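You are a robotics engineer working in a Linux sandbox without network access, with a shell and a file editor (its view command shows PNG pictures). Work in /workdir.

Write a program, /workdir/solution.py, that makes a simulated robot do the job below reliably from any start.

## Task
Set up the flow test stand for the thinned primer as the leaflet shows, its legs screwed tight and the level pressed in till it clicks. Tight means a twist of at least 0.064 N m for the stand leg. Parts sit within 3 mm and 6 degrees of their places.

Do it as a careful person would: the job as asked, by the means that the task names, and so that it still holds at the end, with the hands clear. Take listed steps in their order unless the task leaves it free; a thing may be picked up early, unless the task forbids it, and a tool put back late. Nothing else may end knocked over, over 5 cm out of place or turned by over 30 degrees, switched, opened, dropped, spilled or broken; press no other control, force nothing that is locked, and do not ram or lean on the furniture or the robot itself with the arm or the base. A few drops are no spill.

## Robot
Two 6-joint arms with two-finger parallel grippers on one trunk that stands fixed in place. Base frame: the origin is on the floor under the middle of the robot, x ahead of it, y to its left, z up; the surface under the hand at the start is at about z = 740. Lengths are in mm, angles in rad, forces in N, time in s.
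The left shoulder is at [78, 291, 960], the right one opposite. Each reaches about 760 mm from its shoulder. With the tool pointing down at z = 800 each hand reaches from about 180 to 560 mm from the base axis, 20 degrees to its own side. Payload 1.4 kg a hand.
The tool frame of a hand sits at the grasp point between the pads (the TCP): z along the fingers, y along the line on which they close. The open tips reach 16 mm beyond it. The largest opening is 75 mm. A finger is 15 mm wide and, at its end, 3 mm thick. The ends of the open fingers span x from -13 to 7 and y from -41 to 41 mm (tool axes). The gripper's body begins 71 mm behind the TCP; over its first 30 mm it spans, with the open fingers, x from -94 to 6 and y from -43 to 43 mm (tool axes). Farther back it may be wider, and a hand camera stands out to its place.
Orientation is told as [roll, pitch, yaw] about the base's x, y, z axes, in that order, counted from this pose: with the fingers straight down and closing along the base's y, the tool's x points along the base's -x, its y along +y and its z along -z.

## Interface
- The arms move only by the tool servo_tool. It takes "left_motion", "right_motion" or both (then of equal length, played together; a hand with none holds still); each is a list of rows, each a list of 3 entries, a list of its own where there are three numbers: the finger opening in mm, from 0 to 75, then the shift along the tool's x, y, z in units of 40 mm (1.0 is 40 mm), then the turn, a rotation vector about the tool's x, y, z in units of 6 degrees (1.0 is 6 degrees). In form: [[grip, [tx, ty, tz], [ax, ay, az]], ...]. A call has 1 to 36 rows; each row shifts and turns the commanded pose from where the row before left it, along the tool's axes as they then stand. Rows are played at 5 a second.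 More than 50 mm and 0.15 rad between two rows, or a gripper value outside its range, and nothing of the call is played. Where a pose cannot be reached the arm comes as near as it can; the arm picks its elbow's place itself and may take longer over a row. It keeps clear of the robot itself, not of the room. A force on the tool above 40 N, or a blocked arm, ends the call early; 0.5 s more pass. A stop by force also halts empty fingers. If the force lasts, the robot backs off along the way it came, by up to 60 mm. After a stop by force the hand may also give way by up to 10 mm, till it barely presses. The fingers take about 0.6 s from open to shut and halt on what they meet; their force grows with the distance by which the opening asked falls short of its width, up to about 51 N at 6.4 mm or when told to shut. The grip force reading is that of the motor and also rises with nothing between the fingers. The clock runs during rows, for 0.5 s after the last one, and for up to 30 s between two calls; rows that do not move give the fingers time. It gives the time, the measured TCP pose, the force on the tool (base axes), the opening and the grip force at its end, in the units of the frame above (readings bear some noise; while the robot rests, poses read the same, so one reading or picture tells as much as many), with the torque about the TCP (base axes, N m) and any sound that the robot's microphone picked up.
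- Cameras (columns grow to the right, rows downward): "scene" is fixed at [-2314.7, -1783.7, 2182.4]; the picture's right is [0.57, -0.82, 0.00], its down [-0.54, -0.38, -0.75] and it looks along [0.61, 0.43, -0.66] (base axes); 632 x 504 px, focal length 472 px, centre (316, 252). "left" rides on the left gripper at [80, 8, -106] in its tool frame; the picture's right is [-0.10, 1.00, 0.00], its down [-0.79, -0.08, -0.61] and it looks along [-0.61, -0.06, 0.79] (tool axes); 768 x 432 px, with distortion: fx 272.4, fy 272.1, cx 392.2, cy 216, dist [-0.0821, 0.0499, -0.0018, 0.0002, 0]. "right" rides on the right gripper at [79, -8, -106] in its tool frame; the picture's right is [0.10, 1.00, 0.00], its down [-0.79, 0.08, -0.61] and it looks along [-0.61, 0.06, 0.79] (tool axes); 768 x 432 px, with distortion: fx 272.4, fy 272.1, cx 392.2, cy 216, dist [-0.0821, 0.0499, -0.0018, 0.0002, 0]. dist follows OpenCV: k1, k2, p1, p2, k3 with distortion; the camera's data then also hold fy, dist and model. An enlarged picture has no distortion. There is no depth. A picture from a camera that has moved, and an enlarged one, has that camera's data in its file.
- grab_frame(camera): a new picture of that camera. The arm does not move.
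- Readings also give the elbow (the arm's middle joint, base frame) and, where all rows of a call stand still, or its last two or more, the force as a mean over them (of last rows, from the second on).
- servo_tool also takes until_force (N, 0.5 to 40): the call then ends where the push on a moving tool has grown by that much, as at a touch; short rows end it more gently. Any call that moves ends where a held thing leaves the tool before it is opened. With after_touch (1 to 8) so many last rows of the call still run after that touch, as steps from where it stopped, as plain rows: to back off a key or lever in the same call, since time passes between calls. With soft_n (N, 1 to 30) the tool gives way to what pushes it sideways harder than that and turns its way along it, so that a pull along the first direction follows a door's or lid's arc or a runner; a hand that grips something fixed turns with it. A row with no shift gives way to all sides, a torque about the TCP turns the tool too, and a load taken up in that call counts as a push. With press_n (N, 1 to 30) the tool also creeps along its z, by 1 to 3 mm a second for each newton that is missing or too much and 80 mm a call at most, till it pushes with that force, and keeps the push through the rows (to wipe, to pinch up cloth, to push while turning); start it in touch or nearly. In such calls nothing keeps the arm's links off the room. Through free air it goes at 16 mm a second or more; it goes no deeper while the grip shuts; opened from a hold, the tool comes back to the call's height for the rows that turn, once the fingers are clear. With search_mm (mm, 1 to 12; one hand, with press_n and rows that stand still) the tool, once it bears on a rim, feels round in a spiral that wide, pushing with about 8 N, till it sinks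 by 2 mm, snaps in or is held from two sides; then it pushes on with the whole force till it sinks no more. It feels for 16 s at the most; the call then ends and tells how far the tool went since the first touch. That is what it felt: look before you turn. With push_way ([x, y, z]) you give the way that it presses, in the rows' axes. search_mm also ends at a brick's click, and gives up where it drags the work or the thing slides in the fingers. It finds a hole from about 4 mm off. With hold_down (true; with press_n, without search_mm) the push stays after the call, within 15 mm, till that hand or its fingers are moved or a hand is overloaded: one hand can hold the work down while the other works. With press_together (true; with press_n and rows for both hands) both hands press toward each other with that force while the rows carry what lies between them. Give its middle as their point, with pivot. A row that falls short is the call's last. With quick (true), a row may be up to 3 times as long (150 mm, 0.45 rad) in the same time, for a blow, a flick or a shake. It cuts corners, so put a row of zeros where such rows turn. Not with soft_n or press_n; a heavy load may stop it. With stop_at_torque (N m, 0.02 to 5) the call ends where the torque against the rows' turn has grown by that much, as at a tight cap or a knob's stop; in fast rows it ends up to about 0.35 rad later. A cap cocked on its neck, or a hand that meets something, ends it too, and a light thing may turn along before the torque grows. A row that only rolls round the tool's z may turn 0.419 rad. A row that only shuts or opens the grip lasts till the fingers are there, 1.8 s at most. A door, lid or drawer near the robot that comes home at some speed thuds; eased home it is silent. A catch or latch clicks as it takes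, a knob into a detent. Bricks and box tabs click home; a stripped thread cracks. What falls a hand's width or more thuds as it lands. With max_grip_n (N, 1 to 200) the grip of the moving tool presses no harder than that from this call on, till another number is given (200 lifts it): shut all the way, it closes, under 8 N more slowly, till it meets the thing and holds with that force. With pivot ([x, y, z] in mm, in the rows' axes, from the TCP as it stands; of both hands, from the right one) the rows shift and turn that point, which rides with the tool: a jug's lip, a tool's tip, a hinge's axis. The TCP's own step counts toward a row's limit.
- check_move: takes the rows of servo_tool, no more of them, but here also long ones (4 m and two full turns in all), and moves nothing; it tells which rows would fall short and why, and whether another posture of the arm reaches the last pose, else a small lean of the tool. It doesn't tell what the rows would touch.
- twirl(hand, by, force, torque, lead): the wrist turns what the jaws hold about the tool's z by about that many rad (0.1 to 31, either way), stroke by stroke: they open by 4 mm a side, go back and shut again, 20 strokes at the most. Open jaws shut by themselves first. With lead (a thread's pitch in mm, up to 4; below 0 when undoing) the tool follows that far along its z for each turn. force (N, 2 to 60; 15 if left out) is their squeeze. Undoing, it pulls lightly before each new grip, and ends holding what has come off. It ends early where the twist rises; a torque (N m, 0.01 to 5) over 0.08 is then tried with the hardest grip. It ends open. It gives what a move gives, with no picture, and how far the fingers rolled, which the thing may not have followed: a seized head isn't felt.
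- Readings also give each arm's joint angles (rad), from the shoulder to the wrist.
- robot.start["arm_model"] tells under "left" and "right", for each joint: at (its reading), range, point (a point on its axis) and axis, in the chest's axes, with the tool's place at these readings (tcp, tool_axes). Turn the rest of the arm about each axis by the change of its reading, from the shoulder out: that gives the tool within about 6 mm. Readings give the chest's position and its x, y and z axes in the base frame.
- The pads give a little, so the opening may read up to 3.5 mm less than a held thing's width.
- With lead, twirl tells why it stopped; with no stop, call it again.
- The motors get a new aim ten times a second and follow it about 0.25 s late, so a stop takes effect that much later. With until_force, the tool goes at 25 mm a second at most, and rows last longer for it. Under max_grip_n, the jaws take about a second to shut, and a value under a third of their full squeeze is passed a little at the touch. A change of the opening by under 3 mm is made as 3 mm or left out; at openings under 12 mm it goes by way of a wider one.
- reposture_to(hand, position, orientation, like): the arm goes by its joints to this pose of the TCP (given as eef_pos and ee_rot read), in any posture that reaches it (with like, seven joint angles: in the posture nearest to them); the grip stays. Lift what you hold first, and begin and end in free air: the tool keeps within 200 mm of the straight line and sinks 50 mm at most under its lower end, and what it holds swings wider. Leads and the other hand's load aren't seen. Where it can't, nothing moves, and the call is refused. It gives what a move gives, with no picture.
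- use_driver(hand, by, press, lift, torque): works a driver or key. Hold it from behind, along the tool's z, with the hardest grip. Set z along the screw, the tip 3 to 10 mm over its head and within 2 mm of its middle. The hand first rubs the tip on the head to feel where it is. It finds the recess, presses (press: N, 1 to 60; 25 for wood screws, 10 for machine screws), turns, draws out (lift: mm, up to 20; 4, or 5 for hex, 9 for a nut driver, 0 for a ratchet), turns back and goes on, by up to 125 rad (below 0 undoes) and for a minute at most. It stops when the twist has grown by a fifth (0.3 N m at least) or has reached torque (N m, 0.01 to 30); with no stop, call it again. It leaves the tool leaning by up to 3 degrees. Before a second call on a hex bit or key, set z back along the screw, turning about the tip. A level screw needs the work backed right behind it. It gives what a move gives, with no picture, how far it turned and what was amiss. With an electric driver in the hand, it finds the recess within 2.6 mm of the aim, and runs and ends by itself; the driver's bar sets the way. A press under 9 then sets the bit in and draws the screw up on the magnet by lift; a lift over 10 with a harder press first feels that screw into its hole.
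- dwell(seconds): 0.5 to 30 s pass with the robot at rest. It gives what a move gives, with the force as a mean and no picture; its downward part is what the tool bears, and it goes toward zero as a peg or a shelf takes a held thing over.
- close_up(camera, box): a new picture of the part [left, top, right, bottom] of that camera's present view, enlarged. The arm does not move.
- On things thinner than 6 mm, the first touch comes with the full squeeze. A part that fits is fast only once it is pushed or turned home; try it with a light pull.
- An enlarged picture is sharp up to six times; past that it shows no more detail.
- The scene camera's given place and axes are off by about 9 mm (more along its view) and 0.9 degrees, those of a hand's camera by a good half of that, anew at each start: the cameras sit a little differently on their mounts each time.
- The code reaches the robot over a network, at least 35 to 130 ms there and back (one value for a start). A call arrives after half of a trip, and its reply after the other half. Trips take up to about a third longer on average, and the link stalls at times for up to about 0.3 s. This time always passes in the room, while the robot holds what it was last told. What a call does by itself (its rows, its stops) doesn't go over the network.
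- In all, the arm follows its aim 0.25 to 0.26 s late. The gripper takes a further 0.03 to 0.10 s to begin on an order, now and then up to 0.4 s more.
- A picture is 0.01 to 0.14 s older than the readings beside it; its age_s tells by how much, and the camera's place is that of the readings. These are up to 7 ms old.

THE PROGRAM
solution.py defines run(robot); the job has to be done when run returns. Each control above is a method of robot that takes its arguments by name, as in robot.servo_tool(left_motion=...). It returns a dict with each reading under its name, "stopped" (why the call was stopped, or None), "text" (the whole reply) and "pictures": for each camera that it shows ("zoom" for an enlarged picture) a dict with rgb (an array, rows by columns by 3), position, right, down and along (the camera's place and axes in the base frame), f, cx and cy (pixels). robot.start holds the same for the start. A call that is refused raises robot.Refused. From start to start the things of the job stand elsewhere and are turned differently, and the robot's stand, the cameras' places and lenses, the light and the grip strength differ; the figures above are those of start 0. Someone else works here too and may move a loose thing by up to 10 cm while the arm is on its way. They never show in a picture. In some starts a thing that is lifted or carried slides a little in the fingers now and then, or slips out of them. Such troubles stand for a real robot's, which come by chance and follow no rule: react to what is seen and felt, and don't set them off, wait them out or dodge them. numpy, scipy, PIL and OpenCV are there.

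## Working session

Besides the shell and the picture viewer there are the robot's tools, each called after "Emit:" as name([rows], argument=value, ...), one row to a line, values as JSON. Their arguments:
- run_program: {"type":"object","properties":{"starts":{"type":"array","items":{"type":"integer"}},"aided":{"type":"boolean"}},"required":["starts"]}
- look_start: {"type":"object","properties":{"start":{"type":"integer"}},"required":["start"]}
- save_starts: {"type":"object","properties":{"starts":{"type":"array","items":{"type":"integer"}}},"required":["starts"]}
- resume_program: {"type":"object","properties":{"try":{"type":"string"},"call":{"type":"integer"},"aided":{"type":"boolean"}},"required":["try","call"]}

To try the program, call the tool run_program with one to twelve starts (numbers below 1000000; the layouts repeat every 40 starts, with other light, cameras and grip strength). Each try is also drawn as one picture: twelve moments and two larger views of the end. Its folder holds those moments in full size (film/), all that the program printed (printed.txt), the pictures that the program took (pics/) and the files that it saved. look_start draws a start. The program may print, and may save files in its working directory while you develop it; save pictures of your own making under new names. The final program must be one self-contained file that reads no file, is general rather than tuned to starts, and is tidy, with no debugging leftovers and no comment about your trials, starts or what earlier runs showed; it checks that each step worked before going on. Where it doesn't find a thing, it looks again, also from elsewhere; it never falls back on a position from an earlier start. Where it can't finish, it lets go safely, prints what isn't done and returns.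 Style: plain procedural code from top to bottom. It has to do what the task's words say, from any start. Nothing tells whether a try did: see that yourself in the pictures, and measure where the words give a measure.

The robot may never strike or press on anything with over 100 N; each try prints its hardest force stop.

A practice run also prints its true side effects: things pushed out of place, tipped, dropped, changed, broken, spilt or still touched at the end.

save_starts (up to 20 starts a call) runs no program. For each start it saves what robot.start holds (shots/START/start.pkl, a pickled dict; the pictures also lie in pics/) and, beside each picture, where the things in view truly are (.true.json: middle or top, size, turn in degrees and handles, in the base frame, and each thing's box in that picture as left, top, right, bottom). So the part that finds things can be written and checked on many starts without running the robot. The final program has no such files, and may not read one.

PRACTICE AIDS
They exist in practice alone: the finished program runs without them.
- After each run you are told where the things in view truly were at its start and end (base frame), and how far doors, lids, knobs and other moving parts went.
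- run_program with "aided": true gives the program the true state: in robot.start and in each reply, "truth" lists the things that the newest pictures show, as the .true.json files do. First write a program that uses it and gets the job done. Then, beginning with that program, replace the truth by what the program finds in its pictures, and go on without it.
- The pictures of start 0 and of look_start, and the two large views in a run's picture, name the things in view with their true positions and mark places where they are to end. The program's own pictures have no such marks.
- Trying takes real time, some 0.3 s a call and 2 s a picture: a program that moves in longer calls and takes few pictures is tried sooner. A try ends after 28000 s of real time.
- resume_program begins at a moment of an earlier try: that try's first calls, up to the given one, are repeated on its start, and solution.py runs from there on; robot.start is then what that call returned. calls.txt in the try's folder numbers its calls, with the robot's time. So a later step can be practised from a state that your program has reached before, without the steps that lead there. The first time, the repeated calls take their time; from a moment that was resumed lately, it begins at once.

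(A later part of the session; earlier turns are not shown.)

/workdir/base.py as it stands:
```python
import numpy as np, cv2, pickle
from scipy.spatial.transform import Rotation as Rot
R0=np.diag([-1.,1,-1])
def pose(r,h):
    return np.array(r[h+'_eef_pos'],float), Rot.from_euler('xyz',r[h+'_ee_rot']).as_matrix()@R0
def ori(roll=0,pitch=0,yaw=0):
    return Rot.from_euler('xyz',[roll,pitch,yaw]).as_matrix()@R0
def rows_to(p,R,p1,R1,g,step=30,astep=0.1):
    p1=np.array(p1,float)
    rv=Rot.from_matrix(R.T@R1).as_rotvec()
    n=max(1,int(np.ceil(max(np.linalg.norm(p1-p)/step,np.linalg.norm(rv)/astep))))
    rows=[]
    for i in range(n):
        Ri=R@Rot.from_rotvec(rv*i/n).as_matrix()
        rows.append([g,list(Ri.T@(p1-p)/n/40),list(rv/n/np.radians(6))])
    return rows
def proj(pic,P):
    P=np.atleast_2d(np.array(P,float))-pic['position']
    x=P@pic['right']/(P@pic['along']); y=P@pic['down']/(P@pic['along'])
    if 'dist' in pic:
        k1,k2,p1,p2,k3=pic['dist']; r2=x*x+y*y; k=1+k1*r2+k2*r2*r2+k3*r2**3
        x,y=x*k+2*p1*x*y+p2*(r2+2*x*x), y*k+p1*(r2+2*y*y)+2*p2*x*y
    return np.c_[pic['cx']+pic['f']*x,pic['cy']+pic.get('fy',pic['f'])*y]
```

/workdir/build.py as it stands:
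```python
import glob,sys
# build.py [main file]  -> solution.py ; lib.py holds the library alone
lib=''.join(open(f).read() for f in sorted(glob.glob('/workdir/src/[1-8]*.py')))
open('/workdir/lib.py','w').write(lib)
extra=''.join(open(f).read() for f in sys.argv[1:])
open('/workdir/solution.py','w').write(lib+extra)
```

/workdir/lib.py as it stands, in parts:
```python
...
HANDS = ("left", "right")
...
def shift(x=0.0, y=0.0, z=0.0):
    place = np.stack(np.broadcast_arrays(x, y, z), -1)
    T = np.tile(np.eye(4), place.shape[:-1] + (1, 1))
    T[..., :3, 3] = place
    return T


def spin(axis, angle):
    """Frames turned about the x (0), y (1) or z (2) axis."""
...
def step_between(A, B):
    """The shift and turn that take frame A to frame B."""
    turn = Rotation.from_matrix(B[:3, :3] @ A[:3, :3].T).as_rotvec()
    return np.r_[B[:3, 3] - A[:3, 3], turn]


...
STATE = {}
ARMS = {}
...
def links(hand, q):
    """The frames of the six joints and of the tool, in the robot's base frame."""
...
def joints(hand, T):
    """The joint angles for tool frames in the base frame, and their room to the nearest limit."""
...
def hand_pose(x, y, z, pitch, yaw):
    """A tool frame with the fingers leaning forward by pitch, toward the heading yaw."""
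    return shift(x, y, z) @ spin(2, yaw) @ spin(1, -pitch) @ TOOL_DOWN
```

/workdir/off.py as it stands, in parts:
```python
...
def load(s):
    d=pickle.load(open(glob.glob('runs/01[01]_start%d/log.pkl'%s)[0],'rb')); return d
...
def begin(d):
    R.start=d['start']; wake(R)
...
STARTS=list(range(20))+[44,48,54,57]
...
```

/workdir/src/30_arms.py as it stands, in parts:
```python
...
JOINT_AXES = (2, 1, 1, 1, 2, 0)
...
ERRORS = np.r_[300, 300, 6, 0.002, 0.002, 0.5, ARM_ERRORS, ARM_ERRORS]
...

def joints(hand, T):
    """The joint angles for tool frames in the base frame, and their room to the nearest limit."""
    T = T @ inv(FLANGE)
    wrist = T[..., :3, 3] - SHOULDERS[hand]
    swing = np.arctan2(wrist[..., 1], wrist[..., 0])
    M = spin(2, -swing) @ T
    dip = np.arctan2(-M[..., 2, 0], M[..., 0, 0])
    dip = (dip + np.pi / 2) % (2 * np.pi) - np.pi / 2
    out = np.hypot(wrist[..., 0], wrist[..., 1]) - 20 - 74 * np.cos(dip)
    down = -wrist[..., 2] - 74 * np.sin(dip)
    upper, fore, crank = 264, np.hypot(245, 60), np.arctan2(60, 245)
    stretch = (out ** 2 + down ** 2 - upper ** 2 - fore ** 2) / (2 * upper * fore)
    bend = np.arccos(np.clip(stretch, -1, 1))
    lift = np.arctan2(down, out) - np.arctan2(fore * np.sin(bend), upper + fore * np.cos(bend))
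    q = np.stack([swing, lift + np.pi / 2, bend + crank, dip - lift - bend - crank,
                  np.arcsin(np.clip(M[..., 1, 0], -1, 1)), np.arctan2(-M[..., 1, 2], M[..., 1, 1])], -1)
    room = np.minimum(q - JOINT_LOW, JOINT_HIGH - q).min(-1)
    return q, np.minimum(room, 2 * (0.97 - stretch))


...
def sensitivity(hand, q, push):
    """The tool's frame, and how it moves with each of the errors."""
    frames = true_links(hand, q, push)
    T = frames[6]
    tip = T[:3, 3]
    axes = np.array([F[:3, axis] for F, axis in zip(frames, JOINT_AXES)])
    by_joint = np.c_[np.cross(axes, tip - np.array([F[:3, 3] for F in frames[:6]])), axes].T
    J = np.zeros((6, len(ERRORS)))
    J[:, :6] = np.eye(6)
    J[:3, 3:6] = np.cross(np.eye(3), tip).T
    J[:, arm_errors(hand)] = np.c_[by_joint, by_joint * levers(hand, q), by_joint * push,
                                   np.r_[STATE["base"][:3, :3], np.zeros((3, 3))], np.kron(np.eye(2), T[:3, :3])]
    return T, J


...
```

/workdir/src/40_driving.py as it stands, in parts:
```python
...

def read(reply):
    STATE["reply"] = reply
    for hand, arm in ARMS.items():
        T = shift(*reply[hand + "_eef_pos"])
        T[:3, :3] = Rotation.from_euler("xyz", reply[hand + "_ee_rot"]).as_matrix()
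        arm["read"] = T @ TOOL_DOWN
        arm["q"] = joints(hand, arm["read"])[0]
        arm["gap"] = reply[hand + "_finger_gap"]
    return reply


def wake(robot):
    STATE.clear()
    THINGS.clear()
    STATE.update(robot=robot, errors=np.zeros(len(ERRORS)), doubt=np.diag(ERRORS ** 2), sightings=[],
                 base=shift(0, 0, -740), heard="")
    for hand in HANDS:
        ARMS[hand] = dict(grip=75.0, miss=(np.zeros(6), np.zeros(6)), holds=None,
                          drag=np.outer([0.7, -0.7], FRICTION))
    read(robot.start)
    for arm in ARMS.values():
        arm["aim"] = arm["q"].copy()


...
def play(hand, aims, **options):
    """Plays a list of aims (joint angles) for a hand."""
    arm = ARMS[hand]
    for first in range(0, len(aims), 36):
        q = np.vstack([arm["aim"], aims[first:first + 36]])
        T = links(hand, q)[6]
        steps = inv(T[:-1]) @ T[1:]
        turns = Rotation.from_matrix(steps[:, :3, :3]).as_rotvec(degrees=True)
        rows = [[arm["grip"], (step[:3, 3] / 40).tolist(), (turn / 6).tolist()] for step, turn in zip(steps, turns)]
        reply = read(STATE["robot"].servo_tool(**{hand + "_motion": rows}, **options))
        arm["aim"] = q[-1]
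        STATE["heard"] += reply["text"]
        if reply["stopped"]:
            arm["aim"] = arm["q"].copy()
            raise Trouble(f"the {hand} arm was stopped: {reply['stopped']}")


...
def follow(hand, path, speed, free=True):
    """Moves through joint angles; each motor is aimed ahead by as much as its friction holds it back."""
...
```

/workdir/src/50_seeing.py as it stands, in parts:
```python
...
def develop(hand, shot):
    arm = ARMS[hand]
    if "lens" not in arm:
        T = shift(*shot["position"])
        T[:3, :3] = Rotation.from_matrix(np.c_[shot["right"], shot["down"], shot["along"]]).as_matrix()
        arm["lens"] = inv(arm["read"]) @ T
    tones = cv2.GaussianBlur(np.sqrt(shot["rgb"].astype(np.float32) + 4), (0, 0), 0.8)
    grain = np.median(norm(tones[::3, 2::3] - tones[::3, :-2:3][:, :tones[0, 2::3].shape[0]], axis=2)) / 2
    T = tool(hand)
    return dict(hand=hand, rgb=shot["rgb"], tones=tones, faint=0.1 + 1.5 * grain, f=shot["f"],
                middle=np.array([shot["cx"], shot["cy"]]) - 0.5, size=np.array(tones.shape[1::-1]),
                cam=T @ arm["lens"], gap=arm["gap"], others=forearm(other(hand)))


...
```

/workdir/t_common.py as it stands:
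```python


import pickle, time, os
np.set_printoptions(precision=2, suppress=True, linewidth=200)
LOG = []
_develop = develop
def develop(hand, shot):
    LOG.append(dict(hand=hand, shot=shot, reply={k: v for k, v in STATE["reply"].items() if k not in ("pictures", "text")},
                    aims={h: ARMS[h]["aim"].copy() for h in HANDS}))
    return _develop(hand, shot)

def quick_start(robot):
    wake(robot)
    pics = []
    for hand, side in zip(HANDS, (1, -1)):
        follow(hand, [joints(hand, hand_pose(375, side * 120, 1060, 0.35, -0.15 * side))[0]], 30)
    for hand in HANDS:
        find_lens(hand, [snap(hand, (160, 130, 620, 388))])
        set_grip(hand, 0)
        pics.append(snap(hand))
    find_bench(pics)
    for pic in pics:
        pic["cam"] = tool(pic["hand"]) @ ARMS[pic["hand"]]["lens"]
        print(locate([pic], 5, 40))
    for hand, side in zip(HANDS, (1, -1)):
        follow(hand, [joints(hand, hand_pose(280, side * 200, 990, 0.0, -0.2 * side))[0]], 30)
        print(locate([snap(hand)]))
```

```bash
cd /workdir; cat > cr.py <<'E'
from off import *
d=pickle.load(open('runs/012_start0/creep.pkl','rb'))
n=[i for i,x in enumerate(d) if x is None][0]
A=np.array([x[0] for x in d[:n]]);Q=np.array([x[1] for x in d[:n]])
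np.set_printoptions(precision=1,formatter={'float':lambda v:'%6.1f'%v})
for i in range(1,32): print('dq',(Q[i]-Q[i-1])*1000,'lean',(A[i]-Q[i])*1000,'daim',(A[i]-A[i-1])*1000)
E
python3 cr.py; head -c 1500 runs/012_start0/calls.txt; sed -n 25,27p runs/012_start0/calls.txt
```

```text
dq [  -2.0    8.2  -15.6    1.8   -8.7  -10.2] lean [  -3.3   12.7   -8.9    1.8   -5.6   -1.0] daim [  -1.3    6.2  -15.3   15.3  -23.6  -15.1]
dq [   5.3   -1.3  -14.8   12.3    3.2    5.7] lean [   1.6   -9.8    6.3   -3.3    7.1    1.4] daim [  10.2  -23.9    0.3    7.2   15.8    8.0]
dq [  -3.1   -0.4   30.9  -17.4    0.5   -1.5] lean [  -3.4  -13.3    1.5    0.5    7.8   -2.0] daim [  -8.1   -3.9   26.1  -13.6    1.2   -4.9]
dq [  -1.9   -5.0   -3.9    0.0    1.7    0.5] lean [  -2.8  -12.2  -18.5    8.9    6.8   -3.4] daim [  -1.4   -3.9  -23.9    8.5    0.7   -1.0]
dq [   4.4  -10.5    3.8   -3.0   -7.5    4.3] lean [   2.2  -15.2    3.1   -0.7   -7.3    5.1] daim [   9.5  -13.5   25.3  -12.6  -21.5   12.8]
dq [  -0.2   -5.8    8.6   -1.8    0.0   -0.3] lean [   4.5  -12.5   -0.5   -0.1  -12.4    9.0] daim [   2.0   -3.1    5.0   -1.2   -5.1    3.7]
dq [   4.3    1.6   -3.2    2.9   -9.3    5.4] lean [   3.0   13.9  -19.6    6.6   -8.2    7.6] daim [   2.8   28.1  -22.4    9.7   -5.1    4.0]
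dq [  -3.3    3.5   -7.1   -7.2    3.9   -1.6] lean [  -1.3   15.1  -16.4    4.8    7.0   -3.3] daim [  -7.6    4.7   -3.9   -9.0   19.1  -12.5]
dq [  17.7   16.4  -88.3   71.8   11.3   -7.1] lean [   2.0   12.9  -16.0   14.1   12.1   -7.0] daim [  21.0   14.3  -87.9   81.1   16.4  -10.9]
dq [  -0.8   -0.7   -2.8   16.4    9.4   -3.0] lean [   2.8  -14.1    2.8    3.2    7.8   -7.7] daim [  -0.1  -27.7   16.0    5.5    5.1   -3.7]
dq [   0.1    1.2   -3.3    1.8   -5.1   -6.8] lean [   2.9  -20.4   12.8   -5.7   -7.5   -1.6] daim [   0.2   -5.1    6.7   -7.2  -20.3   -0.7]
dq [   1.7  -10.3   14.7  -10.0   -6.9    6.1] lean [   2.0  -16.3   10.3   -6.3   -3.2    7.7] daim [   0.8   -6.3   12.2  -10.6   -2.6   15.3]
dq [ -18.4   -8.4   87.7  -70.0    3.4    4.5] lean [  -6.9  -13.3   12.7  -12.8   10.1    4.7] daim [ -27.3   -5.4   90.1  -76.5   16.7    1.4]
dq [  -9.7    5.5    9.4  -11.1   10.1   -2.5] lean [  -4.5   10.5    6.1   -7.5    5.1   -2.0] daim [  -7.3   29.4    2.8   -5.8    5.1   -9.3]
dq [   5.2    6.0  -19.3    7.6   -8.7    0.4] lean [  -0.8    5.3   -4.7    0.2    0.5   -3.0] daim [   8.9    0.8  -30.2   15.2  -13.3   -0.5]
dq [  -2.7   -2.2    0.7   -0.4    2.0    0.3] lean [  -3.6  -17.1   14.4  -10.1    5.3   -4.3] daim [  -5.6  -24.6   19.8  -10.7    6.8   -1.0]
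dq [  -3.4  -48.5   90.2  -62.1    6.9   -4.5] lean [  -3.3  -17.4   16.1  -20.0    7.7   -5.1] daim [  -3.1  -48.8   91.8  -72.0    9.3   -5.3]
dq [   0.1   -1.1    7.4   -7.3   -0.4   -2.4] lean [  -3.1  -16.2    9.7  -14.2   10.6   -3.5] daim [   0.4   -0.0    1.1   -1.5    2.4   -0.8]
dq [  -0.8    1.3   -0.3  -13.8    3.9    2.5] lean [  -2.0    5.2  -11.4   -0.4    9.5    3.7] daim [   0.3   22.7  -21.5    0.0    2.9    9.8]
dq [   1.9    0.3   -0.8    0.5   -1.4   -0.9] lean [  -1.2    7.2  -22.0   11.4    0.9   -3.5] daim [   2.6    2.3  -11.4   12.3  -10.0   -8.2]
dq [   7.6   82.7 -166.7  121.3  -83.4   52.5] lean [   1.7   11.4  -10.0    7.4   -6.2    3.2] daim [  10.6   87.0 -154.7  117.4  -90.5   59.2]
dq [   1.6    1.4   22.9   -6.3   -3.9    0.2] lean [   3.9   14.5    0.1    1.6  -11.5   -4.2] daim [   3.8    4.4   33.0  -12.2   -9.1   -7.2]
dq [   3.6    5.2   -6.0    8.5   -7.1   -0.5] lean [   3.1   12.6  -11.5    0.9   -9.8   -4.3] daim [   2.8    3.3  -17.6    7.8   -5.3   -0.7]
dq [   0.3   -3.9   -4.1   -4.0   -0.3   -0.4] lean [  -4.6  -15.5  -11.4   -0.8   11.5   -4.0] daim [  -7.5  -31.9   -4.0   -5.8   21.0   -0.2]
dq [ -11.0  -44.5   57.4  -34.3   90.9  -42.8] lean [  -5.2  -16.2    7.8   -8.0   15.3   -7.4] daim [ -11.6  -45.2   76.6  -41.5   94.7  -46.2]
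dq [  -0.0   -2.0   14.5  -12.6    0.0   -0.0] lean [  -5.9  -15.0    5.0   -2.8   18.8  -10.5] daim [  -0.7   -0.7   11.8   -7.3    3.5   -3.1]
dq [  -1.2    2.9   -2.8    0.7    6.1   -7.1] lean [  -5.3   11.0  -12.0    5.6   12.7   -6.5] daim [  -0.6   28.9  -19.8    9.0    0.0   -3.1]
dq [   3.0    4.9   -8.3    6.8   -6.3    5.1] lean [   0.7    7.9   -7.9    3.6   -5.8    2.2] daim [   9.0    1.7   -4.3    4.8  -24.8   13.7]
dq [  -3.6    3.5  -12.6   25.3   11.0   -4.8] lean [  -4.5    6.4  -11.4    9.7    6.9   -3.7] daim [  -8.8    2.0  -16.0   31.4   23.7  -10.7]
dq [   0.0   -3.2   -0.1    4.9   -3.1    1.7] lean [  -5.1  -13.5  -15.5   10.8   -5.1    3.3] daim [  -0.5  -23.1   -4.1    6.1  -15.1    8.7]
dq [  -2.0   -2.9   -2.5    2.8   -6.3    2.7] lean [  -3.6  -11.8  -17.4    9.2   -1.5    1.6] daim [  -0.6   -1.2   -4.5    1.2   -2.7    1.1]
1 2.3 s servo_tool
2 4.4 s servo_tool
3 4.5 s close_up
4 6.1 s servo_tool
5 6.1 s close_up
6 6.2 s close_up
7 7.8 s servo_tool
8 7.8 s close_up
9 11.0 s servo_tool
10 11.0 s close_up
11 13.5 s servo_tool
12 13.5 s close_up
13 17.2 s servo_tool
14 17.2 s close_up
15 18.3 s servo_tool
16 19.2 s servo_tool
17 21.0 s servo_tool
18 22.6 s servo_tool
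19 24.1 s servo_tool
20 25.1 s servo_tool
21 26.1 s servo_tool
22 27.0 s servo_tool
23 28.8 s servo_tool
24 29.8 s servo_tool
25 30.8 s servo_tool
26 31.7 s servo_tool
27 33.7 s servo_tool
28 34.7 s servo_tool
29 35.6 s servo_tool
30 36.6 s servo_tool
31 38.4 s servo_tool
32 39.3 s servo_tool
33 40.3 s servo_tool
34 41.3 s servo_tool
35 43.4 s servo_tool
36 45.0 s servo_tool
37 46.0 s servo_tool
38 46.9 s servo_tool
39 48.9 s servo_tool
40 49.9 s servo_tool
41 50.9 s servo_tool
42 51.8 s servo_tool
43 53.4 s servo_tool
44 54.4 s servo_tool
45 55.3 s servo_tool
46 56.3 s servo_tool
47 58.0 s servo_tool
48 59.6 s servo_tool
49 60.6 s servo_tool
50 61.5 s servo_tool
51 63.5 s servo_tool
52 64.5 s servo_tool
53 65.4 s servo_tool
54 66.4 s servo_tool
55 68.2 s servo_tool
56 69.2 s servo_tool
57 70.1 s servo_tool
58 71.1 s servo_tool
59 73.1 s servo_tool
60 74.0 s servo_tool
61 75.0 s servo_tool
62 76.0 s servo_tool
63 79.3 s servo_tool
64 80.3 s servo_tool
65 81.3 s servo_tool
66 82.3 s servo_tool
67 83.2 s servo_tool
68 83.3 s close_up
69 85.2 s servo_tool
70 86.1 s servo_tool
71 87.1 s servo_tool
72 88.0 s servo_tool
73 89.0 s servo_tool
25 30.8 s servo_tool
26 31.7 s servo_tool
27 33.7 s servo_tool
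```

```bash
cd /workdir; cat > t_creep.py <<'E'

def run(robot):
    wake(robot)
    hand = "left"
    arm = ARMS[hand]
    data = []
    def go(aims, tag):
        play(hand, aims)
        r = STATE["reply"]
        data.append((tag, r["time"], arm["aim"].copy(), arm["q"].copy(), r["left_contact_force"], r["left_moment"]))
    follow(hand, [joints(hand, hand_pose(480, 50, 950, 0.5, -0.5))[0]], 30)
    for k in range(4): go([arm["aim"]], "rest")
    a0 = arm["aim"].copy()
    unit = np.array([1, 2, 2, 1.5, 1.5, 1]) * 0.001
    for way, n in ((1, 20), (-1, 26), (1, 22)):
        for k in range(n):
            go([arm["aim"] + way * unit], "step")
            if k % 4 == 3: go([arm["aim"]] * 5, "wait")
    for rows in (1, 2, 4, 8):
        for way in (-1, 1):
            a = arm["aim"].copy()
            go([a + way * unit * 16 * (i + 1) / rows for i in range(rows)], "jump%d" % rows)
            go([arm["aim"]], "wait"); go([arm["aim"]] * 5, "wait")
    pickle.dump(data, open("creep.pkl", "wb"))
E
python3 build.py t_common.py t_creep.py
```

```text
(no output)
```

Emit:
run_program(starts=[0])

```text
start 0: the program ran to its end; ended at 113 s after 113 calls; force stops 0; side effects: none; picture: runs/013_start0/film.png
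truly, at the start (base frame, mm): catch beaker middle [367.0, 371.0, 770.0], turned -125.0 degrees; cup ring middle [490.0, 190.0, 763.0], turned -90.0 degrees; flow cup middle [520.0, -171.0, 773.0], turned 72.0 degrees; paint sieve middle [406.0, -295.0, 758.0], turned 61.0 degrees; stopwatch middle [369.0, -47.0, 749.0], turned 68.0 degrees; stand leg middle [330.0, 240.0, 808.0], turned -90.0 degrees; stand leg middle [330.0, 190.0, 808.0], turned -90.0 degrees; stand leg middle [330.0, 140.0, 808.0], turned -90.0 degrees; bubble level middle [270.0, -86.0, 750.0], turned 101.0 degrees; air cap middle [400.0, -455.0, 767.0], turned -90.0 degrees; nozzle seal middle [325.0, -460.0, 757.0], turned -90.0 degrees
truly, at the end (base frame, mm): catch beaker middle [367.0, 371.0, 770.0], turned -125.0 degrees; cup ring middle [490.0, 190.0, 763.0], turned -90.0 degrees; flow cup middle [520.0, -171.0, 773.0], turned 72.0 degrees; paint sieve middle [406.0, -295.0, 758.0], turned 61.0 degrees; stopwatch middle [369.0, -47.0, 749.0], turned 68.0 degrees; stand leg middle [330.0, 240.0, 808.0], turned -90.0 degrees; stand leg middle [330.0, 190.0, 808.0], turned -90.0 degrees; stand leg middle [330.0, 140.0, 808.0], turned -90.0 degrees; bubble level middle [270.0, -86.0, 750.0], turned 101.0 degrees; leaflet middle [715.0, 95.0, 873.0], turned -98.0 degrees; air cap middle [400.0, -455.0, 767.0], turned -90.0 degrees; nozzle seal middle [325.0, -460.0, 757.0], turned -90.0 degrees
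```

```bash
cd /workdir; cat > cr.py <<'E'
from off import *
d=pickle.load(open(sorted(glob.glob('runs/*/creep.pkl'))[-1],'rb'))
A=np.array([x[2] for x in d]);Q=np.array([x[3] for x in d])
np.set_printoptions(precision=1,formatter={'float':lambda v:'%5.1f'%v})
for i in range(1,len(d)): print(d[i][0][:5],'dq',(Q[i]-Q[i-1])*1000,'lean',(A[i]-Q[i])*1000)
E
python3 cr.py
```

```text
rest dq [  0.0  -0.0  -0.4   0.4   0.0   0.0] lean [ -6.2  15.4 -10.7 -13.4   5.5   8.4]
rest dq [ -0.1   0.6  -0.9   0.3   0.0  -0.1] lean [ -6.1  14.8  -9.8 -13.7   5.5   8.4]
rest dq [ -0.2   0.2  -0.4   0.1   0.1  -0.2] lean [ -5.9  14.6  -9.4 -13.8   5.4   8.6]
step dq [ -0.5   2.8   0.2  -5.0   0.4   3.1] lean [ -4.4  13.8  -7.6  -7.4   6.5   6.5]
step dq [ -1.2   6.6  -0.7  -0.8   2.5   2.4] lean [ -2.2   9.2  -5.0  -5.0   5.5   5.2]
step dq [  0.3   0.7  -1.6   0.8  -0.6   1.2] lean [ -1.5  10.4  -1.4  -4.3   7.6   5.0]
step dq [  0.3   0.1   0.6  -1.4   5.8  -1.5] lean [ -0.8  12.4  -0.0  -1.4   3.3   7.5]
wait dq [ -0.5   0.3  -0.0  -0.3  -0.7   1.3] lean [ -0.3  12.1  -0.0  -1.1   4.0   6.2]
step dq [  2.1   2.3   0.5  -1.0  -1.4   6.3] lean [ -1.4  11.7   1.5   1.4   6.9   0.9]
step dq [  0.5  -0.6   3.8  -2.1   1.7  -1.3] lean [ -0.9  14.3  -0.3   5.0   6.7   3.3]
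step dq [  0.2   4.9  -1.8   3.9   1.7   0.0] lean [ -0.1  11.4   3.5   2.6   6.5   4.2]
step dq [  0.7   1.3   1.2   1.5   0.7   2.3] lean [  0.3  12.1   4.2   2.6   7.3   2.9]
wait dq [  0.2  -0.2   1.1  -0.9  -0.1   0.2] lean [  0.1  12.3   3.1   3.6   7.4   2.7]
step dq [  0.6   3.0   2.1   1.9   1.6   0.4] lean [  0.5  11.4   3.0   3.1   7.3   3.3]
step dq [  1.2   6.4  -1.4   3.9   0.5   4.5] lean [  0.3   7.0   6.4   0.7   8.4  -0.2]
step dq [  0.0  -0.0  -0.4   0.4   0.0   0.0] lean [  1.3   9.0   8.7   1.8   9.9   0.8]
step dq [  0.1   2.5   0.3   2.2   1.4   0.9] lean [  2.3   8.5  10.5   1.1  10.0   0.9]
wait dq [  0.2  -0.2   0.7  -0.5  -0.1   0.2] lean [  2.1   8.7   9.7   1.6  10.0   0.7]
step dq [  0.8   1.4   3.1  -1.4   3.6   0.7] lean [  2.3   9.3   8.7   4.5   7.9   1.1]
step dq [  2.0   0.4   8.5   0.0   0.4   0.8] lean [  1.3  10.9   2.2   6.0   9.0   1.3]
step dq [  1.0   4.6  -2.7   7.1   5.0   1.8] lean [  1.3   8.3   6.8   0.4   5.6   0.5]
step dq [  0.1  -1.4   6.2  -1.9  -1.5   1.0] lean [  2.2  11.6   2.6   3.7   8.6   0.5]
wait dq [  1.2   1.4   0.0   0.5  -0.9   1.9] lean [  1.0  10.2   2.6   3.3   9.5  -1.4]
step dq [ -0.8   3.6  -1.0   6.6   7.0  -2.6] lean [  2.8   8.6   5.6  -1.8   4.0   2.2]
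step dq [  1.0  -0.2  -0.1   0.3  -0.4   0.9] lean [  2.8  10.7   7.7  -0.6   5.9   2.3]
step dq [  0.4   3.9   5.4   6.6   1.0   3.9] lean [  3.5   8.8   4.3  -5.6   6.4  -0.6]
step dq [  1.1  -2.4   4.1  -4.6   0.4  -0.8] lean [  3.4  13.2   2.3   0.5   7.5   1.2]
wait dq [  0.2  -0.2   1.0  -0.9  -0.1   0.2] lean [  3.2  13.4   1.2   1.4   7.5   1.0]
step dq [  0.6   0.7  -0.8   2.0  -2.3   0.5] lean [  1.6  10.7   0.0  -2.1   8.3  -0.5]
step dq [ -0.7   2.0  -2.1   2.1   1.2  -0.6] lean [  1.2   6.6   0.1  -5.7   5.6  -0.9]
step dq [ -0.4  -1.3   1.3  -2.0  -0.8  -0.4] lean [  0.6   5.9  -3.2  -5.2   4.9  -1.5]
step dq [ -0.9   1.3  -3.6  -4.7  -0.3   1.0] lean [  0.6   2.7  -1.5  -2.1   3.7  -3.6]
wait dq [  0.0   0.0   0.3  -0.4   0.0   0.0] lean [  0.6   2.6  -1.9  -1.7   3.7  -3.6]
step dq [ -0.8   0.4  -1.1   0.7  -0.1   0.2] lean [  0.4   0.2  -2.8  -3.8   2.3  -4.7]
step dq [  2.1   0.5  -5.6   0.1  -1.4   1.0] lean [ -2.7  -2.3   0.9  -5.4   2.2  -6.7]
step dq [ -3.6  -0.5  -0.1  -2.3   1.5  -3.3] lean [ -0.1  -3.8  -1.1  -4.7  -0.8  -4.4]
step dq [ -0.3  -1.0  -1.8  -1.1   0.2  -0.3] lean [ -0.8  -4.8  -1.2  -5.0  -2.5  -5.2]
wait dq [  0.0   0.0   0.0   0.0   0.0   0.0] lean [ -0.8  -4.8  -1.2  -5.0  -2.5  -5.2]
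step dq [  0.7   0.5  -0.9   0.3  -2.3   0.6] lean [ -2.4  -7.3  -2.3  -6.8  -1.7  -6.8]
step dq [ -0.6   0.3  -0.9  -4.3  -0.8  -2.4] lean [ -2.8  -9.6  -3.5  -4.0  -2.4  -5.4]
step dq [ -1.6  -2.0  -5.8  -1.1   1.3  -2.3] lean [ -2.1  -9.6   0.3  -4.4  -5.2  -4.1]
step dq [ -0.4   0.6  -3.0  -2.6  -3.9  -2.1] lean [ -2.7 -12.2   1.4  -3.2  -2.8  -3.0]
wait dq [ -0.1  -0.4   1.0  -0.6   0.0  -0.1] lean [ -2.6 -11.9   0.4  -2.6  -2.9  -2.9]
step dq [ -1.9   0.7  -0.7   0.1   0.8  -1.7] lean [ -1.8 -14.6  -0.9  -4.2  -5.2  -2.2]
step dq [  0.5   0.5  -2.1   1.5  -1.4  -1.3] lean [ -3.3 -17.1  -0.8  -7.3  -5.3  -1.8]
step dq [ -1.6  -2.5  -3.6  -2.8   2.0   0.5] lean [ -2.7 -16.6   0.8  -5.9  -8.8  -3.3]
step dq [ -0.7  -0.4   0.5  -0.2  -3.8  -2.4] lean [ -3.0 -18.3  -1.7  -7.3  -6.5  -1.9]
wait dq [ -0.1   0.5  -2.4   1.9   0.0  -0.1] lean [ -2.9 -18.8   0.8  -9.2  -6.5  -1.8]
step dq [ -0.4  -7.7   0.1  -6.5  -2.4   1.6] lean [ -3.5 -13.1  -1.3  -4.2  -5.7  -4.4]
step dq [ -1.0   0.0  -4.6  -0.3  -0.5  -2.6] lean [ -3.6 -15.1   1.3  -5.4  -6.6  -2.9]
step dq [ -0.1   1.2  -2.9   3.5  -5.0  -0.2] lean [ -4.4 -18.3   2.2 -10.4  -3.2  -3.7]
step dq [ -1.6  -2.2  -5.0 -11.8   1.3  -1.2] lean [ -3.8 -18.1   5.2  -0.1  -5.9  -3.5]
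wait dq [  0.0  -0.0  -0.8   0.8   0.0   0.0] lean [ -3.8 -18.1   6.0  -0.9  -5.9  -3.5]
step dq [ -1.3   0.0  -0.0   0.0   0.6  -1.1] lean [ -3.5 -20.1   4.0  -2.5  -8.0  -3.4]
step dq [  0.4  -2.1   1.1  -1.2  -5.6   1.3] lean [ -4.9 -20.0   0.8  -2.8  -3.9  -5.7]
step dq [ -3.2   0.7  -0.7   0.1   2.6  -1.1] lean [ -2.7 -22.7  -0.5  -4.3  -8.0  -5.6]
step dq [  0.9  -9.0  -0.2   0.0  -6.3  -2.6] lean [ -4.6 -15.7  -2.2  -5.9  -3.2  -4.0]
wait dq [  0.0  -0.0  -0.4   0.4   0.0   0.0] lean [ -4.6 -15.7  -1.9  -6.3  -3.2  -4.0]
step dq [ -5.5  -1.3  -2.3   0.7   3.8  -3.0] lean [ -0.1 -16.4  -1.6  -8.4  -8.5  -2.0]
step dq [  0.4  -3.4   0.8  -3.6  -4.5  -3.9] lean [ -1.5 -15.1  -4.4  -6.3  -5.5   0.9]
step dq [ -0.2  -3.8   3.1  -6.2   1.8  -2.6] lean [ -0.3  -9.2  -5.4   1.3  -5.8   4.5]
step dq [  0.7  -1.3   1.6  -1.4  -2.3   2.4] lean [ -0.0  -5.9  -5.1   4.2  -2.0   3.1]
step dq [  0.4   0.8  -1.0   3.2   0.2   1.1] lean [  0.6  -4.7  -2.0   2.5  -0.7   3.0]
step dq [  0.9  -0.2   0.2  -0.1   0.1  -0.1] lean [  0.7  -2.6  -0.3   4.1   0.7   4.1]
wait dq [ -0.1  -0.4   1.0  -0.6   0.1  -0.1] lean [  0.8  -2.2  -1.3   4.7   0.7   4.2]
step dq [  0.5   0.2   2.7   1.1   1.6   0.3] lean [  1.3  -0.4  -2.0   5.1   0.6   4.9]
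step dq [  0.5  -1.1   2.9  -1.8  -0.2   0.4] lean [  1.9   2.7  -2.9   8.4   2.3   5.5]
step dq [  2.5  -1.2   4.3  -2.1  -0.3   0.4] lean [  0.4   5.8  -5.2  12.0   4.1   6.0]
step dq [ -0.9   1.4  -1.8   9.5   2.1  -1.0] lean [  2.3   6.4  -1.3   4.0   3.5   8.0]
wait dq [ -0.5   0.1   0.3  -0.3   0.2  -0.4] lean [  2.8   6.3  -1.6   4.3   3.2   8.4]
step dq [  1.2   0.2   1.7   3.0  -0.7   0.9] lean [  2.6   8.1  -1.3   2.8   5.5   8.5]
step dq [  0.0  -0.0  -0.4   0.4   0.0   0.0] lean [  3.6  10.1   1.1   3.9   7.0   9.5]
step dq [  0.5   1.7   0.9   1.3  -1.3   2.2] lean [  4.0  10.4   2.2   4.1   9.8   8.3]
step dq [  1.5   2.7   1.3   3.0   0.7   3.8] lean [  3.6   9.7   2.9   2.5  10.7   5.5]
wait dq [  0.2  -0.2   0.4  -0.1  -0.1   0.2] lean [  3.4  10.0   2.5   2.7  10.7   5.3]
step dq [  1.0   1.1   0.8   0.1   1.5   0.9] lean [  3.4  10.8   3.7   4.1  10.8   5.5]
step dq [  0.4   3.6  -0.2   2.6   1.8   3.8] lean [  3.9   9.2   5.9   3.0  10.5   2.6]
step dq [  2.8   4.0  -0.6   3.7   1.5   2.4] lean [  2.1   7.3   8.5   0.8  10.4   1.2]
step dq [  0.5  -0.3   0.4  -0.1   0.7  -1.3] lean [  2.6   9.5  10.1   2.4  11.3   3.5]
wait dq [  0.2  -0.2   1.1  -0.9  -0.1   0.2] lean [  2.4   9.7   9.0   3.3  11.4   3.4]
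step dq [  0.7   2.0   1.2   2.9   4.5   0.6] lean [  2.7   9.7   9.8   1.9   8.3   3.8]
step dq [  0.4  -0.3   5.9  -0.7   0.4   3.0] lean [  3.2  12.0   5.9   4.1   9.5   1.7]
step dq [ -0.1   3.3  -1.0   1.9   4.4  -1.0] lean [  4.3  10.7   8.9   3.7   6.6   3.7]
step dq [  0.2  -1.0   4.2  -2.3   0.7   4.7] lean [  5.1  13.8   6.8   7.5   7.4   0.1]
wait dq [  0.2   3.3  -0.7   1.5   3.7  -1.6] lean [  4.9  10.4   7.5   6.0   3.7   1.7]
step dq [  2.0   1.8   1.0   2.1  -3.0   1.8] lean [  3.8  10.6   8.4   5.4   8.2   0.9]
step dq [ -0.5   1.4   7.9   1.8   4.0  -0.5] lean [  5.3  11.3   2.5   5.1   5.7   2.4]
jump1 dq [ -5.8  -1.5 -29.4  -5.1 -12.6 -11.1] lean [ -4.9 -19.2  -0.1 -13.8  -5.8  -2.4]
wait dq [  0.0   1.0  -1.2   0.2  -0.0   0.0] lean [ -4.9 -20.2   1.1 -14.0  -5.8  -2.5]
wait dq [ -0.4  -0.6   0.4  -0.8   0.2  -0.3] lean [ -4.5 -19.6   0.7 -13.2  -6.0  -2.1]
jump1 dq [  5.0  -1.4  34.5  -5.8  14.0   4.1] lean [  6.5  13.7  -1.8  16.7   4.0   9.7]
wait dq [ -0.4   1.6  -2.8   5.2   0.1  -0.5] lean [  6.9  12.1   1.0  11.5   3.9  10.2]
wait dq [  0.2   1.8  -3.0   3.2  -0.1   0.2] lean [  6.7  10.3   4.0   8.3   4.0  10.0]
jump2 dq [ -7.5   0.3 -28.3  -7.2 -11.1  -3.6] lean [ -1.8 -22.0   0.3  -8.5  -8.9  -2.4]
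wait dq [ -0.2  -1.9   2.0  -2.1   0.2  -0.2] lean [ -1.6 -20.1  -1.6  -6.4  -9.0  -2.3]
wait dq [ -0.2   0.2  -0.7   0.5   0.1  -0.2] lean [ -1.4 -20.3  -0.9  -7.0  -9.1  -2.1]
jump2 dq [  7.7   0.7  34.7  -0.3   9.3   7.4] lean [  6.9  11.0  -3.6  17.4   5.6   6.6]
wait dq [  0.1   1.5  -2.4   2.9  -0.1   0.1] lean [  6.8   9.5  -1.2  14.4   5.7   6.5]
wait dq [  0.2  -0.2   0.7  -0.5  -0.1   0.2] lean [  6.6   9.7  -1.9  14.9   5.8   6.3]
jump4 dq [ -7.0  -1.6 -35.7  -4.7  -7.0  -7.5] lean [ -2.4 -20.7   1.8  -4.3 -11.3  -2.2]
wait dq [ -0.1   0.2  -1.2   0.9  -3.0  -0.1] lean [ -2.4 -20.9   3.0  -5.2  -8.3  -2.1]
wait dq [ -0.7   0.3  -1.3   1.0   0.3  -0.6] lean [ -1.7 -21.2   4.2  -6.2  -8.6  -1.5]
jump4 dq [ 11.0   5.5  23.2  11.1   4.8  12.1] lean [  3.3   5.3  13.0   6.7  10.6   2.4]
wait dq [  0.1  -0.6   1.0  -0.4  -0.0   0.1] lean [  3.2   5.9  12.0   7.0  10.6   2.3]
wait dq [  0.2  -0.2   1.1  -0.9  -0.1   0.2] lean [  3.0   6.1  11.0   7.9  10.7   2.2]
jump8 dq [ -7.8 -11.5 -12.5  -9.0  -9.4  -7.5] lean [ -5.2 -14.4  -8.5  -7.1  -3.9  -6.3]
wait dq [ -0.2   0.2  -0.7   0.5   0.1  -0.2] lean [ -5.0 -14.6  -7.8  -7.6  -4.0  -6.2]
wait dq [ -0.2   0.2  -1.1   0.9   0.1  -0.2] lean [ -4.8 -14.8  -6.6  -8.5  -4.1  -6.0]
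jump8 dq [  7.6   1.1  23.5   3.6  12.9   4.7] lean [  3.6  16.1   1.8  11.9   7.1   5.3]
wait dq [  0.0   0.0   0.4  -0.4   0.0   0.0] lean [  3.6  16.1   1.4  12.3   7.1   5.3]
wait dq [  0.1   1.5  -2.4   2.9  -0.1   0.1] lean [  3.5  14.6   3.9   9.4   7.1   5.2]
```

```bash
cd /workdir; cat > cr2.py <<'E'
from off import *
np.set_printoptions(precision=1,formatter={'float':lambda v:'%6.2f'%v})
for s in (0,1):
    d=load(s); begin(d)
    for l in d['log'][2:]:
        read(l['reply']); h=l['hand']; r=l['reply']
        j=np.array(r[h+'_joint angles'])
        sh=l['shot']; C=shift(*sh['position']); C[:3,:3]=np.c_[sh['right'],sh['down'],sh['along']]
        if h=='left':
            print(j,ARMS[h]['q'], r[h+'_eef_pos'],r[h+'_ee_rot'],sh['position'],sh['right'])
print(r.keys())
E
python3 cr2.py; cat kin.py | head -50
```

```text
[  0.53   0.25   0.00   1.22   1.36   1.69   0.36] [ -0.53   0.25   1.21   1.36   0.12  -0.36] [371.3, 122.8, 1060.3] [-0.004, -0.339, -0.147] [263.10 147.10 1133.90] [  0.24   0.97   0.03]
[  0.58   0.18   0.00   1.60   1.37   1.58   0.48] [ -0.58   0.18   1.60   1.37   0.01  -0.48] [282.9, 130.5, 988.1] [0.007, 0.0, -0.101] [204.20 145.70 1094.20] [  0.20   0.98   0.01]
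[  0.06   0.03   0.00   1.78   1.19   1.55  -0.18] [ -0.06   0.03   1.78   1.19  -0.02   0.18] [331.6, 288.3, 979.9] [0.007, -0.141, -0.246] [242.40 318.30 1073.50] [  0.34   0.94   0.02]
[  0.25   0.36   0.00   1.20   1.14   1.49  -0.18] [ -0.25   0.36   1.20   1.14  -0.08   0.18] [467.3, 192.6, 1031.2] [0.007, -0.443, -0.447] [364.30 249.90 1093.10] [  0.51   0.86   0.05]
[  0.01   0.15   0.00   1.46   1.04   1.56  -0.01] [ -0.01   0.15   1.46   1.04  -0.01   0.01] [440.4, 296.7, 1037.9] [-0.004, -0.489, -0.014] [320.30 306.50 1094.20] [  0.10   0.99   0.04]
[  0.54   0.27   0.00   1.21   1.35   1.70   0.37] [ -0.54   0.27   1.21   1.35   0.13  -0.37] [375.2, 118.2, 1054.4] [0.002, -0.335, -0.151] [267.90 142.40 1128.30] [  0.24   0.97   0.03]
[  0.59   0.18   0.00   1.59   1.37   1.58   0.48] [ -0.59   0.18   1.59   1.37   0.01  -0.48] [284.0, 129.2, 988.5] [0.011, -0.007, -0.102] [204.80 144.00 1094.00] [  0.20   0.98   0.01]
[  0.07   0.03   0.00   1.78   1.19   1.55  -0.18] [ -0.06   0.03   1.78   1.19  -0.02   0.18] [330.5, 287.9, 979.8] [0.009, -0.138, -0.246] [242.00 317.40 1074.20] [  0.33   0.94   0.02]
[  0.24   0.36   0.00   1.21   1.14   1.49  -0.18] [ -0.24   0.36   1.21   1.14  -0.08   0.19] [464.8, 193.8, 1030.7] [0.005, -0.437, -0.448] [362.70 251.20 1093.30] [  0.51   0.86   0.04]
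[  0.01   0.15   0.00   1.47   1.04   1.57  -0.01] [ -0.01   0.15   1.46   1.04  -0.01   0.01] [439.4, 296.2, 1038.3] [-0.002, -0.487, -0.016] [319.50 306.00 1094.90] [  0.10   0.99   0.04]
dict_keys(['stopped', 'time', 'left_eef_pos', 'left_ee_rot', 'left_contact_force', 'left_mean force', 'left_moment', 'left_finger_gap', 'left_grip_force', 'left_joint angles', 'left_elbow', 'right_eef_pos', 'right_ee_rot', 'right_contact_force', 'right_mean force', 'right_moment', 'right_finger_gap', 'right_grip_force', 'right_joint angles', 'right_elbow', "left joints allow a turn about the tool's z of", "right joints allow a turn about the tool's z of", 'chest position', 'chest axes'])
import numpy as np, pickle
from base import *
def rotm(v): return cv2.Rodrigues(np.asarray(v,float))[0]
IDX=[0,1,3,4,5,6]
class Arm:
    def __init__(s,start,h):
        m=start['arm_model'][h]; C=np.array(start['chest axes']).T; c=np.array(start['chest position'])
        s.q0=np.array(m['at'])[IDX]; s.lim=np.array(m['range'])[IDX]
        s.pt=np.array(m['point'])[IDX]@C.T+c; s.ax=np.array(m['axis'])[IDX]@C.T; s.ax/=np.linalg.norm(s.ax,axis=1)[:,None]
        s.p=C@np.array(m['tcp'])+c; U,_,V=np.linalg.svd(C@np.array(m['tool_axes']).T); s.R=U@V
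    def fk(s,q,full=False):
        R=np.eye(3); t=np.zeros(3); pts=[];axs=[]
        for i in range(6):
            pts.append(R@s.pt[i]+t); axs.append(R@s.ax[i])
            Ri=rotm(s.ax[i]*(q[i]-s.q0[i])); t=R@(s.pt[i]-Ri@s.pt[i])+t; R=R@Ri
        if full: return R@s.p+t,R@s.R,np.array(pts),np.array(axs)
        return R@s.p+t,R@s.R
    def ik(s,p,R,q=None,it=60):
        q=s.q0.copy() if q is None else np.array(q,float)
        for k in range(it):
            p1,R1,pts,axs=s.fk(q,True)
            e=np.r_[p-p1,200*Rot.from_matrix(R@R1.T).as_rotvec()]
            if np.linalg.norm(e)<0.05: break
            J=np.r_[np.cross(axs,p1-pts).T,200*axs.T]
            dq=np.linalg.solve(J.T@J+25*np.eye(6),J.T@e)
            dq*=min(1,0.4/np.abs(dq).max())
            q=np.clip(q+dq,s.lim[:,0],s.lim[:,1])
        return q,np.linalg.norm(e)
if __name__=='__main__':
    d=pickle.load(open('shots/0/start.pkl','rb'))
    A={h:Arm(d,h) for h in ('left','right')}
    for h,p,rot,q in [('left',[518.2, 105.5, 1085.1],[-0.016, -0.611, -0.094],[0.436, 0.764, 0.0, 0.372, 1.417, 1.751, 0.284]),('right',[269.0, -89.9, 828.9],[0.012, 0.026, 0.513],[0.744, 0.428, 0.0, 1.936, 0.801, 1.553, 0.23]),('right',[475.4, -231.1, 904.6],[-0.005, 0.085, -0.006],[0.147, 0.944, 0.0, 0.764, 1.518, 1.564, 0.15])]:
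        p1,R1=A[h].fk(np.array(q)[IDX]); print(p1-p,np.degrees(Rot.from_matrix(R1@ori(*rot).T).as_rotvec()))
    a=A['left']
    for z in (750,780,820,850,880,920,960):
        out=[]
        for pitch,yaw in ((0,0),(0,1),(0,1.57),(0,2.0),(-.2,0),(-.4,0),(-.6,0),(-.8,0),(-1.2,0),(-1.57,0)):
            q=None;best=None
            for x in range(300,900,5):
                q,e=a.ik(np.array([60+x,300,z]),ori(0,pitch,yaw),q)
                if e<1: best=x
                elif best: break
            out.append(best)
        print(z,out)
```

```bash
cd /workdir; cat > cr2.py <<'E'
from off import *
np.set_printoptions(precision=1,formatter={'float':lambda v:'%6.2f'%v})
A=[];B=[]
for s in STARTS:
    d=load(s); begin(d)
    for l in d['log'][2:]:
        read(l['reply']); h=l['hand']; r=l['reply']
        j=np.array(r[h+'_joint angles'])[[0,1,3,4,5,6]]
        q=(j-[0,0,0,0,np.pi/2,0])*[-1 if h=='left' else 1,1,1,1,1 if h=='left' else -1,-1 if h=='left' else 1]
        sh=l['shot']; C=shift(*sh['position']); C[:3,:3]=Rotation.from_matrix(np.c_[sh['right'],sh['down'],sh['along']]).as_matrix()
        A.append((h=='left',*(q-ARMS[h]['q'])*1000,*step_between(links(h,q)[6],ARMS[h]['read'])*[1,1,1,1e3,1e3,1e3],*step_between(np.eye(4),inv(ARMS[h]['read'])@C@spin(1,0.66)@spin(2,-1.57))*[1,1,1,1e3,1e3,1e3]))
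A=np.array(A)
for k in (0,1): print(A[A[:,0]==k].mean(0)); print(A[A[:,0]==k].std(0))
print(A[:10])
E
python3 cr2.py
```

```text
[  0.00   0.06  -0.15  -0.06   0.01  -0.16   0.28  -0.01  -0.00  -0.06   0.01   0.22   0.27  79.40  -7.72 -106.16 -667.34 -603.80 -306.90]
[  0.00   0.76   0.98   1.38   1.16   0.89   0.92   0.23   0.26   0.29   0.80   1.25   0.99   0.71   0.77   0.34   1.16   1.25   0.98]
[  1.00   0.01   0.02   0.08  -0.11   0.09   0.11  -0.02  -0.01   0.02  -0.11   0.03   0.06  79.54   7.80 -106.11 -603.27 -663.44 -124.90]
[  0.00   0.70   1.01   1.25   1.10   0.91   0.90   0.20   0.25   0.29   0.87   1.23   1.09   0.21   0.20   0.17   1.08   1.27   1.11]
[[  1.00  -0.83  -0.60   1.32  -0.81   1.29   0.11   0.10   0.03   0.12  -1.05   0.70   0.52  79.82   7.76 -106.22 -604.11 -662.70 -125.14]
 [  0.00   0.72   2.15  -2.12   0.94  -1.18   1.94  -0.23  -0.30   0.19   0.83  -0.36   1.47  80.25  -7.12 -106.55 -666.50 -602.70 -306.33]
 [  1.00   0.19  -1.25  -0.51  -0.06  -1.00   0.20  -0.02   0.14  -0.45   1.84   0.97   0.01  79.83   7.93 -106.05 -602.88 -663.27 -123.95]
 [  0.00   1.01   0.22   0.35  -0.55  -0.30   1.00   0.10  -0.26   0.16   0.26   0.16  -0.02  80.47  -7.29 -106.10 -667.52 -603.25 -306.63]
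 [  1.00  -0.07  -0.66   0.31  -1.34   0.18  -0.25  -0.24   0.01  -0.08  -0.04   1.69  -0.20  79.74   8.12 -105.80 -603.21 -662.92 -123.97]
 [  0.00   1.38  -0.32  -0.57   1.04  -0.25  -1.22   0.12  -0.27  -0.23   0.42  -0.10  -2.56  80.11  -7.22 -106.22 -668.84 -603.32 -307.12]
 [  1.00  -0.45   1.17  -0.32   0.97   0.19   0.65   0.11   0.10   0.43  -0.87  -1.61   0.96  79.76   7.89 -106.30 -602.61 -662.66 -124.39]
 [  0.00  -0.13  -0.96  -0.34   0.32   0.41   0.50   0.09  -0.01  -0.47  -0.80   0.77   0.41  80.22  -6.95 -106.77 -668.12 -604.17 -306.05]
 [  1.00  -0.89  -0.55  -0.43   0.35   0.91   0.04   0.05   0.18  -0.31  -0.82   0.64   0.49  79.69   7.69 -106.21 -603.99 -663.16 -124.06]
 [  0.00  -0.71   1.55  -2.23   2.08  -0.11   0.31  -0.05   0.28  -0.01  -0.04  -1.39   1.04  80.27  -7.31 -106.53 -667.52 -602.13 -305.39]]
```

```bash
cd /workdir; python3 - <<'E'
s=open('src/40_driving.py').read()
i=s.index("def read(");j=s.index("def wake")
s=s[:i]+'''def read(reply):
    """Takes the joint angles from a reply, refined by its reading of the tool's position."""
    STATE["reply"] = reply
    for hand, side in zip(HANDS, (1, -1)):
        q = np.delete(reply[hand + "_joint angles"], 2) - [0, 0, 0, 0, np.pi / 2, 0]
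        q *= [-side, 1, 1, 1, side, -side]
        frames = links(hand, q)
        J = jacobian(frames)[:3]
        q += J.T @ np.linalg.solve(J @ J.T + 0.3e3 ** 2 * np.eye(3) * 0.7, reply[hand + "_eef_pos"] - frames[6][:3, 3])
        ARMS[hand].update(q=q, gap=reply[hand + "_finger_gap"])


'''.replace("0.3e3 ** 2 * np.eye(3) * 0.7","6e4 * np.eye(3)")+s[j:]
s=s.replace('''        reply = read(STATE["robot"].servo_tool(**{hand + "_motion": rows}, **options))
''','''        reply = STATE["robot"].servo_tool(**{hand + "_motion": rows}, **options)
        read(reply)
''')
open('src/40_driving.py','w').write(s)
s=open('src/30_arms.py').read()
s=s.replace('''def joints(hand, T):''','''def jacobian(frames):
    """How the tool shifts and turns with each joint."""
    axes = np.array([F[:3, axis] for F, axis in zip(frames, JOINT_AXES)])
    return np.c_[np.cross(axes, frames[6][:3, 3] - np.array([F[:3, 3] for F in frames[:6]])), axes].T


def joints(hand, T):''')
i=s.index("    T = frames[6]\n    tip"); j=s.index("    J = np.zeros((6, len(ERRORS)))")
s=s[:i]+"    T, by_joint = frames[6], jacobian(frames)\n"+s[j:]
s=s.replace("np.cross(np.eye(3), tip).T","np.cross(np.eye(3), T[:3, 3]).T")
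open('src/30_arms.py','w').write(s)
s=open('src/50_seeing.py').read()
s=s.replace('inv(arm["read"]) @ T','inv(links(hand, arm["q"])[6]) @ T')
open('src/50_seeing.py','w').write(s)
E
python3 build.py t_common.py t_creep.py
```

```text
(no output)
```

Emit:
run_program(starts=[0])

```text
start 0: the program ran to its end; ended at 113 s after 113 calls; force stops 0; side effects: none; picture: runs/014_start0/film.png
truly, at the start (base frame, mm): catch beaker middle [367.0, 371.0, 770.0], turned -125.0 degrees; cup ring middle [490.0, 190.0, 763.0], turned -90.0 degrees; flow cup middle [520.0, -171.0, 773.0], turned 72.0 degrees; paint sieve middle [406.0, -295.0, 758.0], turned 61.0 degrees; stopwatch middle [369.0, -47.0, 749.0], turned 68.0 degrees; stand leg middle [330.0, 240.0, 808.0], turned -90.0 degrees; stand leg middle [330.0, 190.0, 808.0], turned -90.0 degrees; stand leg middle [330.0, 140.0, 808.0], turned -90.0 degrees; bubble level middle [270.0, -86.0, 750.0], turned 101.0 degrees; air cap middle [400.0, -455.0, 767.0], turned -90.0 degrees; nozzle seal middle [325.0, -460.0, 757.0], turned -90.0 degrees
truly, at the end (base frame, mm): catch beaker middle [367.0, 371.0, 770.0], turned -125.0 degrees; cup ring middle [490.0, 190.0, 763.0], turned -90.0 degrees; flow cup middle [520.0, -171.0, 773.0], turned 72.0 degrees; paint sieve middle [406.0, -295.0, 758.0], turned 61.0 degrees; stopwatch middle [369.0, -47.0, 749.0], turned 68.0 degrees; stand leg middle [330.0, 240.0, 808.0], turned -90.0 degrees; stand leg middle [330.0, 190.0, 808.0], turned -90.0 degrees; stand leg middle [330.0, 140.0, 808.0], turned -90.0 degrees; bubble level middle [270.0, -86.0, 750.0], turned 101.0 degrees; leaflet middle [715.0, 95.0, 873.0], turned -98.0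 degrees; air cap middle [400.0, -455.0, 767.0], turned -90.0 degrees; nozzle seal middle [325.0, -460.0, 757.0], turned -90.0 degrees
```

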